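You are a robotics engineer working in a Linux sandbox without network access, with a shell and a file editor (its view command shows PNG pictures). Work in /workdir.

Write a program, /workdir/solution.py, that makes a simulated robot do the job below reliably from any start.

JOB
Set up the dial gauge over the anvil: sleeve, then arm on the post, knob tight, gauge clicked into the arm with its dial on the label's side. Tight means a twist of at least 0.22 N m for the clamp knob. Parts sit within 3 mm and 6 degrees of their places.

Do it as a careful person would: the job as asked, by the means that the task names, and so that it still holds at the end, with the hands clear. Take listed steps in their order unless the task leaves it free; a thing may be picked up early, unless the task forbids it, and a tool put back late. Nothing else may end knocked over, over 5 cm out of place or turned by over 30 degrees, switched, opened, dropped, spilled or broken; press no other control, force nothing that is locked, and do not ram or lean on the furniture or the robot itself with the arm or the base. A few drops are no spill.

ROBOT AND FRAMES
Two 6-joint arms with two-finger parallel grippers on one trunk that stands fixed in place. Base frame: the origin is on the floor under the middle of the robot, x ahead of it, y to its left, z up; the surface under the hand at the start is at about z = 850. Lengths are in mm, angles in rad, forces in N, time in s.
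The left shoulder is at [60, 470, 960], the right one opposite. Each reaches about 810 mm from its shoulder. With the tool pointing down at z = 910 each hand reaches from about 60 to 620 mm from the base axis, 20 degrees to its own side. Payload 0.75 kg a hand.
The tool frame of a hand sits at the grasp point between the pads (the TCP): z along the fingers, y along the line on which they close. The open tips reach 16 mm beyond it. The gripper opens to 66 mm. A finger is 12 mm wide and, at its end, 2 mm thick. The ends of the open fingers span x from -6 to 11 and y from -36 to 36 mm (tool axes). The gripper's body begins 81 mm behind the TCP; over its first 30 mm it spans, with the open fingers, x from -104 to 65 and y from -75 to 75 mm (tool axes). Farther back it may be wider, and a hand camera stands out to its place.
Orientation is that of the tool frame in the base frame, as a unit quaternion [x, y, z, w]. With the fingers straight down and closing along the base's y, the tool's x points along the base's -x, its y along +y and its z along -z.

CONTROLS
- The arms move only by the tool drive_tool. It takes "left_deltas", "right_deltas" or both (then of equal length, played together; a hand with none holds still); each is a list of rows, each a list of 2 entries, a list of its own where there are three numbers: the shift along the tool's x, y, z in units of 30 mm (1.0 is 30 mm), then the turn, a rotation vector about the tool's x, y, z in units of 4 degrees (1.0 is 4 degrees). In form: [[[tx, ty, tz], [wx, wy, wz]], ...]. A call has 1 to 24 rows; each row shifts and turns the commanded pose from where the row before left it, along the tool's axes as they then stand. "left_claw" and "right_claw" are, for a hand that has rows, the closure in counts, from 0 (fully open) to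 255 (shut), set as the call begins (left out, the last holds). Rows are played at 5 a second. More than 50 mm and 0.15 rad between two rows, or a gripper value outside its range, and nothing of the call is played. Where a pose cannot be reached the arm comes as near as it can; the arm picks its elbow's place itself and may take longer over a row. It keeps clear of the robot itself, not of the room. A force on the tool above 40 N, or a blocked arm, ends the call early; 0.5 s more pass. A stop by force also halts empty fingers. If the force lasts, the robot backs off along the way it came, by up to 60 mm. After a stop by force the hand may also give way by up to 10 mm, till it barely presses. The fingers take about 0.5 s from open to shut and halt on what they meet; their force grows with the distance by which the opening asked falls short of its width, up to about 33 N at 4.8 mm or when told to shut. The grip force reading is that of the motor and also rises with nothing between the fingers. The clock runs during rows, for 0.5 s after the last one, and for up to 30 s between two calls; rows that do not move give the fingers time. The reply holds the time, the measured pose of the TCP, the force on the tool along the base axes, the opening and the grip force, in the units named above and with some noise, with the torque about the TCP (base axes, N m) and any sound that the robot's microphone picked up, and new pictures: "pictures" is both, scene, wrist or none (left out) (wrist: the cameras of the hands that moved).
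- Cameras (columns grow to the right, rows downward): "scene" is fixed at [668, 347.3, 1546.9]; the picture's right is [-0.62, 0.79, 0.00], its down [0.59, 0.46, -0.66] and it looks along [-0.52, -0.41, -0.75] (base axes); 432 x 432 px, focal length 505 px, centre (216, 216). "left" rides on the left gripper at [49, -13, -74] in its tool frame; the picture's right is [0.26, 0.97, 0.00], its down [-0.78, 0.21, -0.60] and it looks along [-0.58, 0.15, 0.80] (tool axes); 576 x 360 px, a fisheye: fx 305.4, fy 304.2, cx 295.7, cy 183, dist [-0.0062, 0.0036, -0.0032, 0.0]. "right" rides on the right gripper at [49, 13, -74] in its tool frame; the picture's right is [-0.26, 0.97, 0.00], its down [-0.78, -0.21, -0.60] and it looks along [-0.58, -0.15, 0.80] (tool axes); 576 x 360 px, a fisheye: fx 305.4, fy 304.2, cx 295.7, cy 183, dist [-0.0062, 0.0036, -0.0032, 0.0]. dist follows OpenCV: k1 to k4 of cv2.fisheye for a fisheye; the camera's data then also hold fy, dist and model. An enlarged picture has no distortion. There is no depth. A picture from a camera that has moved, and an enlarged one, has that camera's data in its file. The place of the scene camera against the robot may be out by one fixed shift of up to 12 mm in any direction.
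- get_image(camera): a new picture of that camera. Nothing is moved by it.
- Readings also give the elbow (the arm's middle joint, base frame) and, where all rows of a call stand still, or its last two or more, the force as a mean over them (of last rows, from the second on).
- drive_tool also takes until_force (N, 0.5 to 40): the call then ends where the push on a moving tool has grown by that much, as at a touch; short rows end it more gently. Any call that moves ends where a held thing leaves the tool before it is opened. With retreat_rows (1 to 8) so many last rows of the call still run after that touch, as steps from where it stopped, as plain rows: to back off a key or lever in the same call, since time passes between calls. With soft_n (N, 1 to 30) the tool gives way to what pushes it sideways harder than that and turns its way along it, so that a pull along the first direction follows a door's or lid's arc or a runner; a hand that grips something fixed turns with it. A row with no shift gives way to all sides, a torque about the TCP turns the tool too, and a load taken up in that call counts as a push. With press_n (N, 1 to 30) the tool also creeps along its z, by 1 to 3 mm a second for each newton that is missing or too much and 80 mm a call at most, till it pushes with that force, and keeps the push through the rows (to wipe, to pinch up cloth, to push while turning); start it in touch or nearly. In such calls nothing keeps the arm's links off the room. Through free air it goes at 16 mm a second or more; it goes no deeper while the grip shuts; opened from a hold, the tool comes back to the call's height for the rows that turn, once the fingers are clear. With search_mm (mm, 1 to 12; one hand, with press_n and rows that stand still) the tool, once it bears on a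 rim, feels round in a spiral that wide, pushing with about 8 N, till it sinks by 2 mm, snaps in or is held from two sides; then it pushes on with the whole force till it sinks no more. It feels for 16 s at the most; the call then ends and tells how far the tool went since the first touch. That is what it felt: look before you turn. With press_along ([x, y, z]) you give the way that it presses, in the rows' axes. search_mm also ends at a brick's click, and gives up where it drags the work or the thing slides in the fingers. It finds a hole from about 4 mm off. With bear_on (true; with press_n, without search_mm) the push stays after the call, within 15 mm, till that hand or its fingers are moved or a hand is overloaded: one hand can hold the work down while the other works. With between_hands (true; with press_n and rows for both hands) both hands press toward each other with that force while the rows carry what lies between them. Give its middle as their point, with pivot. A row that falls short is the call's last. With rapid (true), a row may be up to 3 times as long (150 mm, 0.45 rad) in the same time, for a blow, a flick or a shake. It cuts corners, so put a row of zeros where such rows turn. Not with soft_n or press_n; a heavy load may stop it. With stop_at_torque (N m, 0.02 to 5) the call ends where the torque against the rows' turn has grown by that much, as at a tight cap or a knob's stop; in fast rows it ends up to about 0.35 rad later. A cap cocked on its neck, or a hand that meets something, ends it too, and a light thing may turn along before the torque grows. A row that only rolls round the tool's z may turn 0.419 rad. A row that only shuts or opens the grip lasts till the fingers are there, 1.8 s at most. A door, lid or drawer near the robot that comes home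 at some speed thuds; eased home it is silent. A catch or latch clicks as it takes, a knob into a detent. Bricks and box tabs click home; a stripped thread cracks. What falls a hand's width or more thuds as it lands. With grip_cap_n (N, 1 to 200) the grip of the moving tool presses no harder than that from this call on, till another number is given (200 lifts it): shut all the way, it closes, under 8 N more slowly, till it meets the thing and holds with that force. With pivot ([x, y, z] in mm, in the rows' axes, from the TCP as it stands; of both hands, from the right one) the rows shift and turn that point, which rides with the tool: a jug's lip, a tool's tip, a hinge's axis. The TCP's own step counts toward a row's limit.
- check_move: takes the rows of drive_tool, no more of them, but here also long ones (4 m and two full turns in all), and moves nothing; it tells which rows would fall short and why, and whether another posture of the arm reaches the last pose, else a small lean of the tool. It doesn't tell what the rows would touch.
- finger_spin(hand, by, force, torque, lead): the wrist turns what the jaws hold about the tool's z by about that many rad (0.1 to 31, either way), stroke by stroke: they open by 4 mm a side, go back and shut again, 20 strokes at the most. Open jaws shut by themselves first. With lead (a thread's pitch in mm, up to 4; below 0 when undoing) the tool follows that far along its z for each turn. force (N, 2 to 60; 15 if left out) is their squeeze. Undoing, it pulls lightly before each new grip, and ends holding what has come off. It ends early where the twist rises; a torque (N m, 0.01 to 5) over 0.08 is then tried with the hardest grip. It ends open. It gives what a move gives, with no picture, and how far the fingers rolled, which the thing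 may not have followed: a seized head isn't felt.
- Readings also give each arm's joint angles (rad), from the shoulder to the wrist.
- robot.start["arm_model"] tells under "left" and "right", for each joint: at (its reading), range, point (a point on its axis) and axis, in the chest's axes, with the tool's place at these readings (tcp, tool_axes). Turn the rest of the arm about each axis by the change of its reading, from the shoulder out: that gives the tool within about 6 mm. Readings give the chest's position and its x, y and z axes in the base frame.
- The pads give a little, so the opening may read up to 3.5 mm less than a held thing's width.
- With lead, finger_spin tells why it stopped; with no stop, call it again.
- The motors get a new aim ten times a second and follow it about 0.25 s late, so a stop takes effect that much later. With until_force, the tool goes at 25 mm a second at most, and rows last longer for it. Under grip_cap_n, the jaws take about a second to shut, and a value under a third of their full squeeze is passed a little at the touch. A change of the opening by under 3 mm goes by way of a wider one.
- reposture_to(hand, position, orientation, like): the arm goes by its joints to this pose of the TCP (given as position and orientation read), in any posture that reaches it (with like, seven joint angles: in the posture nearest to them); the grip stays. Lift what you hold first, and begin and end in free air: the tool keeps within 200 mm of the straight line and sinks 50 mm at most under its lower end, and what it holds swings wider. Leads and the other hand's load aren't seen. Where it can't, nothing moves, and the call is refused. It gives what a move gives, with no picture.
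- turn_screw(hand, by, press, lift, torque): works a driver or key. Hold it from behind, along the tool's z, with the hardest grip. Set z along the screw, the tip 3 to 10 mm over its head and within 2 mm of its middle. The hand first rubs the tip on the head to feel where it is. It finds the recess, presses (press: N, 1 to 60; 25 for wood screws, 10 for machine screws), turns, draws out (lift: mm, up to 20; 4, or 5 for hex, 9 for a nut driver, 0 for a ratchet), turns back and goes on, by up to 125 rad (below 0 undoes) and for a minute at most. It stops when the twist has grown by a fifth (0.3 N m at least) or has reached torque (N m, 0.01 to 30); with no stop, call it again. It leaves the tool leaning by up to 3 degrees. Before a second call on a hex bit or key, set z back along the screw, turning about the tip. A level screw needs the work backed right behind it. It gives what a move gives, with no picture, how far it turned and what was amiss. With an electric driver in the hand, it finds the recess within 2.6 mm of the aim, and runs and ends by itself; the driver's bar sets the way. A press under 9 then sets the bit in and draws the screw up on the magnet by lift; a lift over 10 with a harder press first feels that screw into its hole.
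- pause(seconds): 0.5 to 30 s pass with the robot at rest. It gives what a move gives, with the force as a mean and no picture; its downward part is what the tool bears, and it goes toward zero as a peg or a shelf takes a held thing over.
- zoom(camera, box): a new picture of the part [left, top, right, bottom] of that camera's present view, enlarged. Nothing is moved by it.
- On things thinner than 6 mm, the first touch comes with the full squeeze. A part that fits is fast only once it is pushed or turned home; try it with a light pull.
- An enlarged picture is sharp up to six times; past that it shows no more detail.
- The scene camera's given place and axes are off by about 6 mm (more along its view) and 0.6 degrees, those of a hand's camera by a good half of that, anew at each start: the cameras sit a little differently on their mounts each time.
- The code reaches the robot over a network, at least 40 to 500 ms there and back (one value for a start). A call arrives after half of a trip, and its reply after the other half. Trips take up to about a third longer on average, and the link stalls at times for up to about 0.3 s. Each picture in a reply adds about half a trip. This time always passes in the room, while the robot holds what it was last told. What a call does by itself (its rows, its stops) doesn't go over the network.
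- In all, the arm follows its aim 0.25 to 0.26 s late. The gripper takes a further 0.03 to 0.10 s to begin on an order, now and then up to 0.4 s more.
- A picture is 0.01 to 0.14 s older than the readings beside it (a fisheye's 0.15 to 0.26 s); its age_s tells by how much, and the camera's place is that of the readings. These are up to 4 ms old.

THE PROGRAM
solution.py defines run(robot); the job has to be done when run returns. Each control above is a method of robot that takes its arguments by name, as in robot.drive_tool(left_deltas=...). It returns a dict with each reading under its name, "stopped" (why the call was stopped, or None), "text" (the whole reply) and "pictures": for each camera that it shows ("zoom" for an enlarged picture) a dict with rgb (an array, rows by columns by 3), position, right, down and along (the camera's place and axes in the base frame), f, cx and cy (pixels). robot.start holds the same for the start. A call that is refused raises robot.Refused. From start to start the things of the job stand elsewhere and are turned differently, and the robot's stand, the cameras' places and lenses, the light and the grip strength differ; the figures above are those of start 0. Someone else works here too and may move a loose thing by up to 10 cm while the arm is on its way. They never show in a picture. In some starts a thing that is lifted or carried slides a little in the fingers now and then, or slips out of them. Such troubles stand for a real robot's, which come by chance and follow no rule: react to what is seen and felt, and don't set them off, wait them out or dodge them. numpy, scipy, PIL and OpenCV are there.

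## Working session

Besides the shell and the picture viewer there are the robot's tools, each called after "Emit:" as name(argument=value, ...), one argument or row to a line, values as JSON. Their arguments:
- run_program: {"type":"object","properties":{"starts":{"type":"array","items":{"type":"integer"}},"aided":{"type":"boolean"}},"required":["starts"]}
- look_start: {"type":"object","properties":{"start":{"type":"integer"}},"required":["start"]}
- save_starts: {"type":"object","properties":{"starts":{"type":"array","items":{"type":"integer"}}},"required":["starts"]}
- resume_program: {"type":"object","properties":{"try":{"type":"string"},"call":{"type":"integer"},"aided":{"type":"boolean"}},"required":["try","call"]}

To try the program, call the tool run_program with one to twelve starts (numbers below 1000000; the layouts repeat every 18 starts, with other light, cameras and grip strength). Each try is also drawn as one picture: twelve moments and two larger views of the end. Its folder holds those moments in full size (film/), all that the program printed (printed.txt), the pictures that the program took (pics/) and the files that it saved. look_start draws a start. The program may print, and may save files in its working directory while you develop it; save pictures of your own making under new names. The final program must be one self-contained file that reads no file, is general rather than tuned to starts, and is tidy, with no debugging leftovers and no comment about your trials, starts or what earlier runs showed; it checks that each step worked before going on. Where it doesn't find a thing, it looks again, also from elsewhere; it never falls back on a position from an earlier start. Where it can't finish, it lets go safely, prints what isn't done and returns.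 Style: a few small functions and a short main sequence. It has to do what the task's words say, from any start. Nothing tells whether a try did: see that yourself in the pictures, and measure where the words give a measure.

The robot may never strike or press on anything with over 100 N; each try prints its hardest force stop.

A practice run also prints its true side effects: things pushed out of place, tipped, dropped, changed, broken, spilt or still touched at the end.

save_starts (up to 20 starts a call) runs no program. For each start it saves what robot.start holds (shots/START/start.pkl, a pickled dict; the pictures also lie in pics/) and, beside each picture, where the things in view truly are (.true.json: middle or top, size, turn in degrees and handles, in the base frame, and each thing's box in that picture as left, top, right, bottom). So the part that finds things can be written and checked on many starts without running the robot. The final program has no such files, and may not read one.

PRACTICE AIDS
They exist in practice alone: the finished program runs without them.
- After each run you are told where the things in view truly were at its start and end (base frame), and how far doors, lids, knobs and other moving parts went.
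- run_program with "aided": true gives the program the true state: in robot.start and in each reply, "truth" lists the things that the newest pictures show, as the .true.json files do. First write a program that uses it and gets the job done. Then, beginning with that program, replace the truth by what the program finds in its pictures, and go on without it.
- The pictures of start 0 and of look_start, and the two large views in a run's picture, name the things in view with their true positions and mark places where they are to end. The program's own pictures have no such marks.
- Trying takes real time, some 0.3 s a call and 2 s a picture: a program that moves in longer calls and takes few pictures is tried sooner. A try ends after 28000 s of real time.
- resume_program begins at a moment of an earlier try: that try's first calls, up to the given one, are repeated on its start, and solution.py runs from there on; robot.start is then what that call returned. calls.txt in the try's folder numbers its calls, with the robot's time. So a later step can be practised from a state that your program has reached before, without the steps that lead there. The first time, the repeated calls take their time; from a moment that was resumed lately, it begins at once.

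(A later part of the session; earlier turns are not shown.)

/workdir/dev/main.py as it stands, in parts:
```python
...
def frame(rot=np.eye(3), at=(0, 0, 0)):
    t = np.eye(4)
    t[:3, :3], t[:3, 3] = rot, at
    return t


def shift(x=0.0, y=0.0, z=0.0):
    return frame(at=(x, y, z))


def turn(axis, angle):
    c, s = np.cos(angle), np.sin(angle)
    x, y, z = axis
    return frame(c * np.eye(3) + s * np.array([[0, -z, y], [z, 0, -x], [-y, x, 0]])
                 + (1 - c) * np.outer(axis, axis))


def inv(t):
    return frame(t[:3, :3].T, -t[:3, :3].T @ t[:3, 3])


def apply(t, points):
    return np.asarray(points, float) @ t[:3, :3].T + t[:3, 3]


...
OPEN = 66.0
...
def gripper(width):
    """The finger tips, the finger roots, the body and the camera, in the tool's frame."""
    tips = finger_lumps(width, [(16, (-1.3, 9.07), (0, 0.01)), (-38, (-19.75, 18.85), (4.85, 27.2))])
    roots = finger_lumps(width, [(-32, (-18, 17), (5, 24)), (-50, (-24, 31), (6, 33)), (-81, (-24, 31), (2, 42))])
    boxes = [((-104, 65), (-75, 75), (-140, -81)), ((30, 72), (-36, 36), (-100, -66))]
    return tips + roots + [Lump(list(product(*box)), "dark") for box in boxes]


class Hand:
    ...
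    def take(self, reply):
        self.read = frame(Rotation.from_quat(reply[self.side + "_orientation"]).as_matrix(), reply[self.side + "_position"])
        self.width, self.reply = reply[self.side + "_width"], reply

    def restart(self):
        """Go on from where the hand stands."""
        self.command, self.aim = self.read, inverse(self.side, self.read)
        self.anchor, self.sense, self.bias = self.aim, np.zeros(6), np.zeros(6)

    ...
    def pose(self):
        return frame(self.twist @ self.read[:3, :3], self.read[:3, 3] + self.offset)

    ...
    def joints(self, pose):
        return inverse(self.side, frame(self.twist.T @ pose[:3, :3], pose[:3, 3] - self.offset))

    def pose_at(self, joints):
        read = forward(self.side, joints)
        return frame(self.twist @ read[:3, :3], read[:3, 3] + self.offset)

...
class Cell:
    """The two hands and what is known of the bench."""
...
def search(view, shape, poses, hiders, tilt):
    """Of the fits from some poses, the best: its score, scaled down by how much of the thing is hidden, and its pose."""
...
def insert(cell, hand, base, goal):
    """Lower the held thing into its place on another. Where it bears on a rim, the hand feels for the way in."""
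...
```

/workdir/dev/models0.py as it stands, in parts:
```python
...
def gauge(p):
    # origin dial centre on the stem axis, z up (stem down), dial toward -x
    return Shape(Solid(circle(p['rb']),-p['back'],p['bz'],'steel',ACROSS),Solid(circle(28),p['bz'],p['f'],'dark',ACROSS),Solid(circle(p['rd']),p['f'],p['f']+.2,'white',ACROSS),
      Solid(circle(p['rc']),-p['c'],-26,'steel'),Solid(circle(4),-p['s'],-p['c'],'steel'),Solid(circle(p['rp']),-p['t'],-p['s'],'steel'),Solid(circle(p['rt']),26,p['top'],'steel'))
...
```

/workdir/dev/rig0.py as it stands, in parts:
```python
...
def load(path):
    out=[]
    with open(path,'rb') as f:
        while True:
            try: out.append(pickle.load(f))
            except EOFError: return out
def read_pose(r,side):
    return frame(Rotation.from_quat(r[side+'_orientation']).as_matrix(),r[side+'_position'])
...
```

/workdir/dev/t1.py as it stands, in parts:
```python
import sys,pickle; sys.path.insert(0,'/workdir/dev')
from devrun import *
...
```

View /workdir/tmp/b.png

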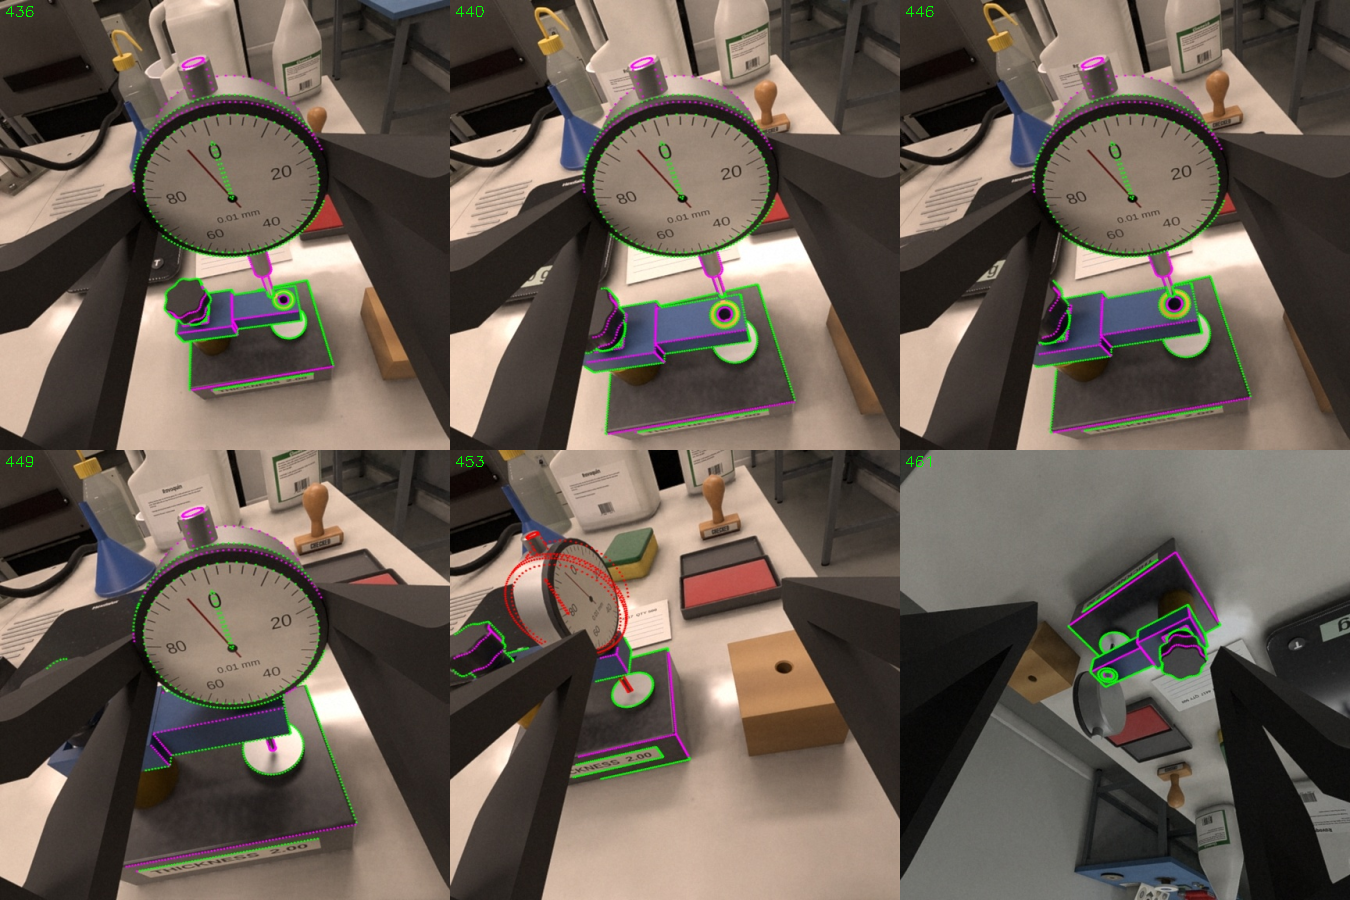

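View /workdir/tmp/a.png

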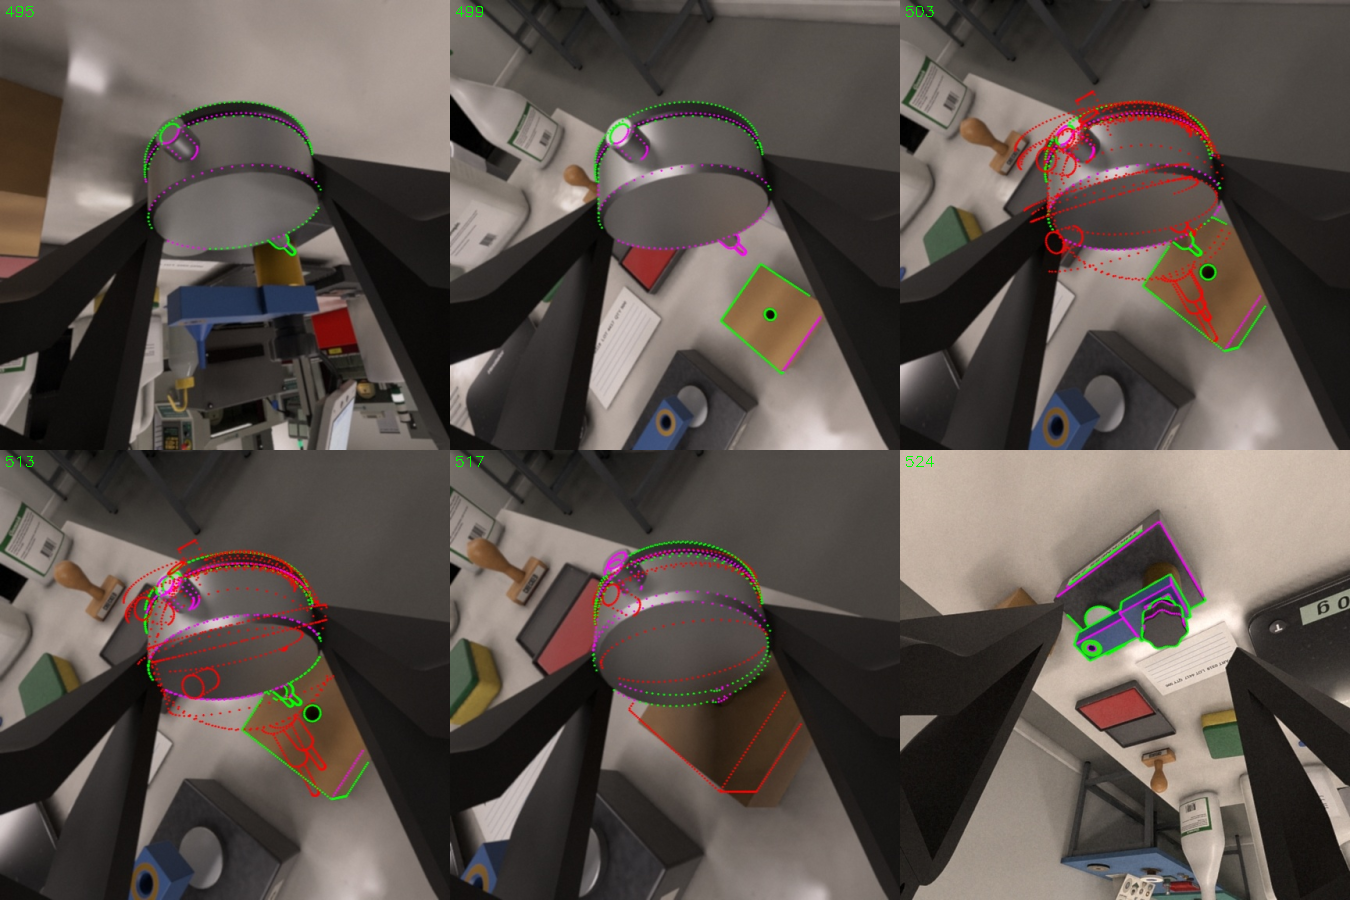

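```bash
cd /workdir && export OMP_NUM_THREADS=1 OPENBLAS_NUM_THREADS=1; timeout 100 python3 - <<'E'
import sys,pickle; sys.path.insert(0,'/workdir/dev')
from main import *
from rig0 import load
L=load('/workdir/runs/029_start0/log.pkl')
class R: start=L[0][2]
c=Cell(R); h=c.hands[1]; h.take(L[563][2]); h.restart()
h.held=c.gauge; h.grip=inv(h.pose)@shift(*h.pose[:3,3])@turn(Z,2.4)@shift(-8,0,0)
level=apply(h.pose@h.grip,c.gauge.cloud)[:,2].max()+22
home=frame(at=(230,-380,1080))@turn(Y,np.pi); q=h.joints(home)
pts=np.vstack([l.corners for l in gripper(OPEN)]+[apply(h.grip,c.gauge.cloud)])
print('level',level,'best reachable',max(apply(h.pose_at(q-(0,a,0,0,0,0)),pts)[:,2].min() for a in np.linspace(0,6.3,200)))
L=load('/workdir/runs/029_start9/log.pkl')
for i in (447,448): print(L[i][2]['text'][-420:].replace('\n',' / '))
E
for r in 028_start7 029_start15 029_start17 029_start0 029_start9; do echo == $r; grep -B3 -A3 "RELEASE" runs/$r/out.txt | grep "drive" | cut -c1-125 | head -8; grep "press_n" runs/$r/out.txt | cut -c1-135; done
```

```text
level 1138.6000000000001 best reachable 1128.11396881037
 [-2.2, -1.6, 5.3] / right_mean force: [-0.78, 0.32, 2.35] / right_wrist_torque: [-0.18, 0.22, 0.05] / right_width: 53.2 / right_grasp_force: 32.9 / right_joint angles: [1.216, 0.805, 0.0, 1.154, -1.52, 1.19, -1.19] / right_elbow: [148.9, -229.1, 1125.0] / right joints allow a turn about the tool's z of: [4.189, -1.745] / chest position: [-0.2, 0.1, 960.2] / chest axes: [[1.0, 0.0, 0.0001], [0.0, 1.0, 0.0001], [-0.0001, -0.0001, 1.0]]
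10.5] / right_mean force: [-6.39, -8.1, 9.45] / right_wrist_torque: [-0.5, 0.16, 0.33] / right_width: 53.2 / right_grasp_force: 33.2 / right_joint angles: [1.218, 0.815, 0.0, 1.154, -1.545, 1.203, -1.173] / right_elbow: [149.0, -227.0, 1123.0] / right joints allow a turn about the tool's z of: [4.189, -1.92] / chest position: [-0.4, 0.0, 960.2] / chest axes: [[1.0, 0.0, 0.0004], [0.0, 1.0, 0.0003], [-0.0004, -0.0003, 1.0]] / heard: snap
== 028_start7
[45]    drive l 4  [402.7  52.9 915.4] err [-2.9 -4.7  0.0] F [-0.9  1.7  0.8] tq 0.07 w 50.0  
[46]    drive l 7  [398.5  49.4 967.9] err [-4.2 -3.5 -2.5] F [-1.3  2.2 -3.7] tq -0.04 w 50.0  
[77]    drive l 4  [403.2  57.2 939.5] err [-1.4 -1.6 -2.8] F [ 0.6 -1.5 -0.8] tq 0.04 w 48.1  
[78]    drive l 7  [399.8  56.5 989.4] err [-3.4 -0.7 -5.1] F [-9.7 12.5 -4.9] tq -0.04 w 48.1  
[103]    drive l 9  [262.0 -84.9 884.6] err [ 1.1 -2.3  2.4] F [0.3 0.1 2.6] tq 0.01 w 32.2  
[104]    drive l 2  [261.5 -83.3 880.2] err [ 0.6 -0.7 -2.0] F [ 1.7 -3.5  1.6] tq 0.04 w 32.2  
[105]    drive l 8 {'press_n': 3} [262.7 -85.6 875.7] err [ 1.8 -3.0 -6.5] F [-0.1  2.1  6.5] tq 0.03 w 32.2  
[106]    drive l 4  [261.0 -84.7 871.5] err [-1.7  0.9 -4.2] F [ 0.8 -1.7  3.0] tq 0.02 w 49.2  
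[43]    drive l 23 {'press_n': 4} [406.3  56.8 915.1] err [ -0.3  -1.7 -56.9] F [ 3.1 -0.8  5.9] tq 0.10 w 32.9  
[75]    drive l 12 {'press_n': 4} [404.0  58.4 942.6] err [ -1.0  -0.6 -20.3] F [ 7.6 -7.3  6.8] tq 0.13 w 31.1  
[105]    drive l 8 {'press_n': 3} [262.7 -85.6 875.7] err [ 1.8 -3.0 -6.5] F [-0.1  2.1  6.5] tq 0.03 w 32.2  
[132]    drive l 8 {'press_n': 4} [407.9  58.0 976.0] err [ -0.4  -0.7 -10.3] F [ 8.0 -8.3  7.2] tq -0.11 w 32.6  
[400]    drive l 22 {'press_n': 4} [409.9   2.8 993.0] err [ -0.7   0.3 -33.4] F [-0.9  4.6  4.8] tq -0.13 w 53.3  
[401]    drive l 8 {'press_n': 8, 'search_mm': 3} [410.0   4.4 973.0] err [-0.0 -0.0  0.0] F [-0.5  0.9  0.2] tq 0.02 w 53.3 stopped in
== 029_start15
[48]    drive l 4  [452.0 150.3 911.1] err [-2.9 -7.9 -3.7] F [-1.2  2.5  2.0] tq -0.09 w 49.5  
[49]    drive l 7  [446.9 143.7 950.6] err [ -5.1  -6.6 -15.5] F [ 0.9  1.8 -4.5] tq -0.13 w 49.5  
[82]    drive l 4  [455.0 153.8 935.7] err [ 3.0 -2.3 -6.5] F [-3.9  3.3 -0.1] tq -0.08 w 48.4  
[83]    drive l 7  [458.7 151.2 976.1] err [  3.7  -2.6 -14.6] F [-10.4   7.6  -2.4] tq -0.10 w 48.4  
[116]    drive l 4  [453.6 157.0 974.1] err [-0.9 -1.2 -2.4] F [-0.3  0.5  2.2] tq -0.09 w 49.1  
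[117]    drive l 7  [ 452.0  154.3 1017.0] err [ -1.6  -2.7 -12.1] F [-7.6  6.8 -4.0] tq 0.07 w 49.1  
[392]    drive l 8 {'press_n': 8, 'search_mm': 3} [443.2  89.6 973.0] err [ 0.0 -0.0 -0.0] F [-0.6  1.9  1.8] tq 0.09 w 53.0 
[394]    drive l 4  [441.9  86.3 973.2] err [ 0.0 -0.4 -0.2] F [0.2 0.8 0.7] tq -0.11 w 65.9  
[45]    drive l 23 {'press_n': 4} [455.0 159.2 942.9] err [  0.4   0.3 -30.8] F [1.1 1.9 3.9] tq 0.10 w 32.4  
[46]    drive l 8 {'press_n': 8, 'search_mm': 3} [456.0 158.2 913.8] err [  1.0  -1.0 -29.1] F [ 2.1  3.2 14.3] tq -0.24 w 32.4  the le
[79]    drive l 12 {'press_n': 4} [451.4 156.3 949.6] err [ -1.2  -0.7 -14.5] F [0.5 0.6 3.4] tq 0.13 w 31.2  
[80]    drive l 8 {'press_n': 8, 'search_mm': 3} [451.9 155.8 942.3] err [ 0.5 -0.5 -7.3] F [-7.6  6.6 10.7] tq -0.16 w 31.2  the left 
[114]    drive l 8 {'press_n': 4} [454.9 158.3 976.2] err [ -0.2  -0.3 -10.4] F [-0.7  1.7  6.9] tq -0.14 w 32.4  
[390]    drive l 22 {'press_n': 4} [441.4  86.6 995.4] err [  0.6  -1.2 -32.9] F [-0.3  2.1  4.5] tq -0.21 w 53.0  
[391]    drive l 8 {'press_n': 8, 'search_mm': 3} [440.0  87.3 984.4] err [ 0.0 -0.0  0.0] F [ 0.5 -1.6 -1.7] tq 0.06 w 53.0 stopped in
[392]    drive l 8 {'press_n': 8, 'search_mm': 3} [443.2  89.6 973.0] err [ 0.0 -0.0 -0.0] F [-0.6  1.9  1.8] tq 0.09 w 53.0 stopped in
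== 029_start17
[59]    drive l 4  [457.8 -44.8 910.9] err [ 0.5  1.5 -3.2] F [ 2.0 -1.5  1.9] tq -0.03 w 49.6  
[60]    drive l 7  [455.6 -42.4 953.4] err [ -2.2   2.4 -12.5] F [ 0.2  0.2 -4.5] tq -0.02 w 49.6  
[112]    drive l 4  [455.8 -41.8 944.8] err [-0.1 -0.3  0.3] F [-4.1  3.4  0.2] tq 0.01 w 47.4  
[113]    drive l 7  [457.0 -42.2 994.0] err [ 1.2 -0.4 -5.8] F [-8.9  9.3 -1.4] tq -0.00 w 47.4  
[153]    drive r 4  [458.9 -48.7 976.6] err [ 0.6 -1.2 -1.9] F [2.7 3.9 1.6] tq 0.08 w 48.5  
[154]    drive r 7  [ 462.1  -51.5 1023.6] err [ 3.2 -2.8 -8.0] F [-10.6 -12.8  -6.1] tq -0.07 w 48.5  
[57]    drive l 23 {'press_n': 4} [456.5 -46.9 914.9] err [ -0.8  -1.3 -56.7] F [0.0 0.6 7.5] tq 0.05 w 32.6  
[109]    drive l 12 {'press_n': 4} [455.6 -43.9 959.9] err [-1.1  0.2 -5.3] F [ 8.3 -7.4  5.5] tq 0.08 w 31.4  
[110]    drive l 8 {'press_n': 8, 'search_mm': 3} [453.8 -41.6 944.3] err [ 0.0  0.0 -0.0] F [-7.3  8.3 -4.6] tq -0.05 w 31.4 stopped i
[151]    drive r 8 {'press_n': 4} [458.6 -47.5 978.7] err [-0.1 -0.3 -7.5] F [6.7 8.6 7.7] tq 0.07 w 32.6  
== 029_start0
[131]    drive l 4  [403.2  55.3 908.7] err [ 0.1 -0.5 -6.3] F [-0.3 -0.2  4.8] tq 0.11 w 50.4  
[132]    drive l 7  [403.1  56.6 947.3] err [ -0.1   1.3 -16.4] F [ 0.8 -0.8 -4.0] tq -0.11 w 50.4  
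[151]    drive l 9  [280.9 109.9 878.1] err [ 1.9 -3.1  1.4] F [0.9 0.8 1.8] tq -0.04 w 21.2  
[152]    drive l 8 {'press_n': 3} [281.4 108.8 872.3] err [ 2.4 -4.2 -4.4] F [0.6 0.0 6.8] tq -0.07 w 21.2  
[153]    drive l 4  [281.3 109.0 870.9] err [-0.1  0.2 -1.4] F [ 0.6 -0.1  1.8] tq -0.07 w 38.2  
[154]    drive l 7  [280.5 111.7 918.5] err [-0.8  2.7 -7.4] F [ 1.0  0.2 -2.8] tq -0.04 w 38.2  
[183]    drive l 4  [402.5  56.2 945.0] err [-0.2  0.4  0.1] F [-5.5  6.1 -1.9] tq 0.02 w 48.3  
[184]    drive l 7  [402.7  56.2 995.7] err [ 0.2 -0.0 -4.3] F [-8.5  9.0 -3.7] tq -0.07 w 48.3  
[128]    drive l 23 {'press_n': 4} [401.7  54.4 934.7] err [ -0.4  -0.1 -37.0] F [-0.2  0.9  2.4] tq 0.09 w 32.4  
[129]    drive l 8 {'press_n': 8, 'search_mm': 3} [402.3  54.2 914.3] err [  0.6  -0.2 -20.4] F [ 0.7 -0.9 13.6] tq 0.22 w 32.4  the le
[152]    drive l 8 {'press_n': 3} [281.4 108.8 872.3] err [ 2.4 -4.2 -4.4] F [0.6 0.0 6.8] tq -0.07 w 21.2  
[180]    drive l 12 {'press_n': 4} [402.3  54.6 958.7] err [-1.0 -0.6 -5.6] F [ 7.3 -8.3  6.3] tq 0.02 w 31.3  
[181]    drive l 8 {'press_n': 8, 'search_mm': 3} [400.8  56.0 944.7] err [-0.0  0.0  0.0] F [-5.5  5.7 -2.7] tq 0.00 w 31.3 stopped in
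[215]    drive l 8 {'press_n': 4} [404.2  56.5 974.9] err [ -0.6  -1.2 -10.6] F [  9.0 -10.2   6.7] tq 0.05 w 32.2  
[514]    drive r 22 {'press_n': 4} [ 385.5 -112.3  980.8] err [ 0.6 -0.7 -7.8] F [-1.1  0.5  5.3] tq 0.14 w 54.1  
[515]    drive r 8 {'press_n': 8, 'search_mm': 3} [ 372.1 -110.6  951.6] err [ 0.0 -0.0  0.0] F [0.3 1.5 0.3] tq 0.07 w 54.1 stopped in
[516]    drive r 8 {'press_n': 8, 'search_mm': 3} [ 369.4 -114.6  942.1] err [ 0.0 -0.0  0.0] F [-2.3 -5.4 -1.8] tq 0.06 w 54.1 stopped
[543]    drive r 8 {'press_n': 3} [ 264.8 -156.2  871.2] err [ 3.5  2.4 -6.1] F [-0.9 -1.9  8.6] tq 0.05 w 54.1  
== 029_start9
[46]    drive l 4  [458.0 102.6 915.7] err [ 0.4 -1.1  0.1] F [-3.8  4.8  0.6] tq 0.04 w 50.0  
[47]    drive l 7  [457.3 101.7 967.2] err [-0.7 -0.9 -3.5] F [-0.3  0.7 -3.6] tq 0.05 w 50.0  
[67]    drive l 9  [362.6 216.0 877.7] err [ 2.6 -3.3  2.5] F [ 1.1 -0.3  2.4] tq -0.07 w 21.3  
[68]    drive l 2  [360.4 217.8 874.3] err [ 0.4 -1.5 -0.9] F [ 1.6 -0.4  1.5] tq -0.05 w 21.3  
[69]    drive l 8 {'press_n': 3} [360.8 217.1 869.2] err [ 0.8 -2.2 -6.0] F [1.0 0.3 9.3] tq -0.04 w 21.3  
[70]    drive l 4  [360.6 217.5 869.4] err [-0.2  0.4  0.2] F [-1.1  2.0 -0.6] tq -0.04 w 38.1  
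[71]    drive l 7  [357.7 218.9 917.6] err [-2.9  1.4 -6.8] F [-0.3  0.2 -4.4] tq 0.05 w 38.1  
[105]    drive l 4  [452.7 104.9 945.5] err [-0.4  0.0  0.1] F [-1.1  1.7 -0.8] tq 0.01 w 48.3  
[44]    drive l 23 {'press_n': 4} [458.6 103.6 915.1] err [  0.8  -0.5 -57.0] F [ 2.5 -1.9  6.2] tq 0.03 w 32.9  
[69]    drive l 8 {'press_n': 3} [360.8 217.1 869.2] err [ 0.8 -2.2 -6.0] F [1.0 0.3 9.3] tq -0.04 w 21.3  
[102]    drive l 12 {'press_n': 4} [454.6 104.1 959.6] err [-1.7 -0.4 -6.4] F [ 7.7 -6.2  7.3] tq 0.12 w 31.3  
[103]    drive l 8 {'press_n': 8, 'search_mm': 3} [452.7 105.2 945.6] err [0.0 0.0 0.0] F [-4.0  5.3 -1.8] tq 0.02 w 31.3 stopped in ro
[141]    drive l 8 {'press_n': 4} [458.0 105.0 975.6] err [  0.9  -0.1 -10.9] F [ 9.6 -8.8  6.1] tq 0.08 w 32.4  
[416]    drive r 8 {'press_n': 3} [334.8 -74.9 870.3] err [ 1.7  2.3 -4.8] F [-0.7  0.0  5.3] tq 0.07 w 53.2  
[447]    drive r 22 {'press_n': 4} [438.7  36.2 974.5] err [ -0.0   0.8 -51.8] F [-2.2 -1.6  5.3] tq 0.19 w 53.2  
[448]    drive r 8 {'press_n': 12} [438.8  36.5 973.3] err [ 0.1  0.3 -1.2] F [-8.0 -8.3 10.5] tq 0.55 w 53.2  heard: snap
```

```bash
cd /workdir && export OMP_NUM_THREADS=1 OPENBLAS_NUM_THREADS=1; cat > dev/knobstat.py <<'E'
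import sys,glob,re; sys.path.insert(0,'/workdir/dev')
import numpy as np
from rig0 import load,read_pose
for folder in sorted(sum((glob.glob('/workdir/runs/'+a+'*') for a in sys.argv[1:]),[])):
    L=load(folder+'/log.pkl'); t=open(folder+'/out.txt').read()
    m=re.search(r'\[(\d+)\] TIGHTEN',t)
    if not m: continue
    a=int(m[1]); m=re.search(r'\[(\d+)\] (CHECK_CLAMP|FIT_PART gauge)',t); b=int(m[1]) if m else len(L)+int(re.search(r'\[(\d+)\]',t)[1])-1
    off=int(re.search(r'\[(\d+)\]',t)[1]) if 'FIND_STAND' not in t[:200] else 0
    side,lean=re.search(r'(left|right) lean (\S+)',t).groups()
    def tr(r,n): return next((x for x in r.get('truth',[]) if x['name']==n),None)
    tot=0; prev=None; st=[]; tq=[]; pw=66
    for n,k,r in L[max(a-off,1):b-off+1]:
        if side+'_width' not in r: continue
        P=read_pose(r,side); s=tr(r,'gauge stand'); w=r[side+'_width']
        if prev is not None and w<40:
            d=P[:3,:3]@prev[:3,:3].T; tot+=-np.degrees(np.arctan2(d[1,0]-d[0,1],d[0,0]+d[1,1])); tq.append((round(tot),round(float(-P[:3,2]@r[side+'_wrist_torque']),2)))
        if s and (not st or (w>40 and pw<40)): st.append((int(s['centre'][0]),int(s['centre'][1]),int(s['yaw'])))
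        prev=P; pw=w
    print(folder[14:],side,lean,'turns %.2f'%(tot/360),'sim %.0f s'%(L[b-off-1][2].get('t',0)-L[max(a-off,1)][2].get('t',0)),'tq',[x[1] for x in tq[-7:]],'idle sd %.3f max %.2f'%(np.std([x[1] for x in tq[:-8]]),max(x[1] for x in tq[:-8])))
    print('   ',' '.join('%d,%d,%d'%tuple(np.subtract(s,st[0])) for s in st[1:]))
E
python3 dev/knobstat.py 028 029
```

```text
028_start7 left 0.0 turns 6.10 sim 663 s tq [0.07, 0.12, 0.14, 0.1, 0.14, 0.75, 0.77] idle sd 0.026 max 0.20
    -2,2,2 0,5,5 3,9,9 6,13,13 6,14,14 6,15,15 6,16,15 6,17,16 6,18,16 6,18,16
029_start0 left 0.0 turns 6.11 sim 1030 s tq [0.32, 0.35, 0.37, 0.02, 0.14, 0.6, 0.76] idle sd 0.038 max 0.38
    -1,1,1 -2,2,2 -3,4,3 -3,4,3 -6,7,5 -6,8,5 -6,8,5 -6,8,5 -6,8,5 -6,8,5 -6,8,6
029_start15 left 0.0 turns 6.00 sim 638 s tq [0.14, 0.12, 0.34, 0.42, 0.39, 0.42, 0.65] idle sd 0.033 max 0.20
    0,0,0 0,0,0 0,0,0 0,0,0 0,0,0 0,0,0 0,0,0 0,0,0 0,0,0 0,0,0
029_start17 right 34.0 turns 6.04 sim 899 s tq [-0.14, 0.09, -0.05, 0.11, 0.07, 0.39, 0.48] idle sd 0.089 max 0.22
    -2,2,-2 -4,5,-5 -7,8,-9 -7,9,-9 -7,9,-9 -8,9,-9 -8,9,-9 -8,9,-9 -8,9,-9 -8,9,-9 -8,10,-9 -9,9,-9 -10,9,-8 -10,9,-8 -11,9,-8 -11,9,-8 -12,9,-7 -12,9,-7 -12,9,-7 -12,9,-7 -12,10,-8
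029_start9 left 0.0 turns 6.23 sim 740 s tq [0.26, 0.38, 0.11, 0.18, 0.24, 0.72, 0.68] idle sd 0.051 max 0.42
    0,0,0 -1,1,0 -2,2,2 -3,3,3 -4,4,3 -5,4,4 -5,4,4 -5,4,4 -5,4,4 -5,4,4 -5,4,4
```

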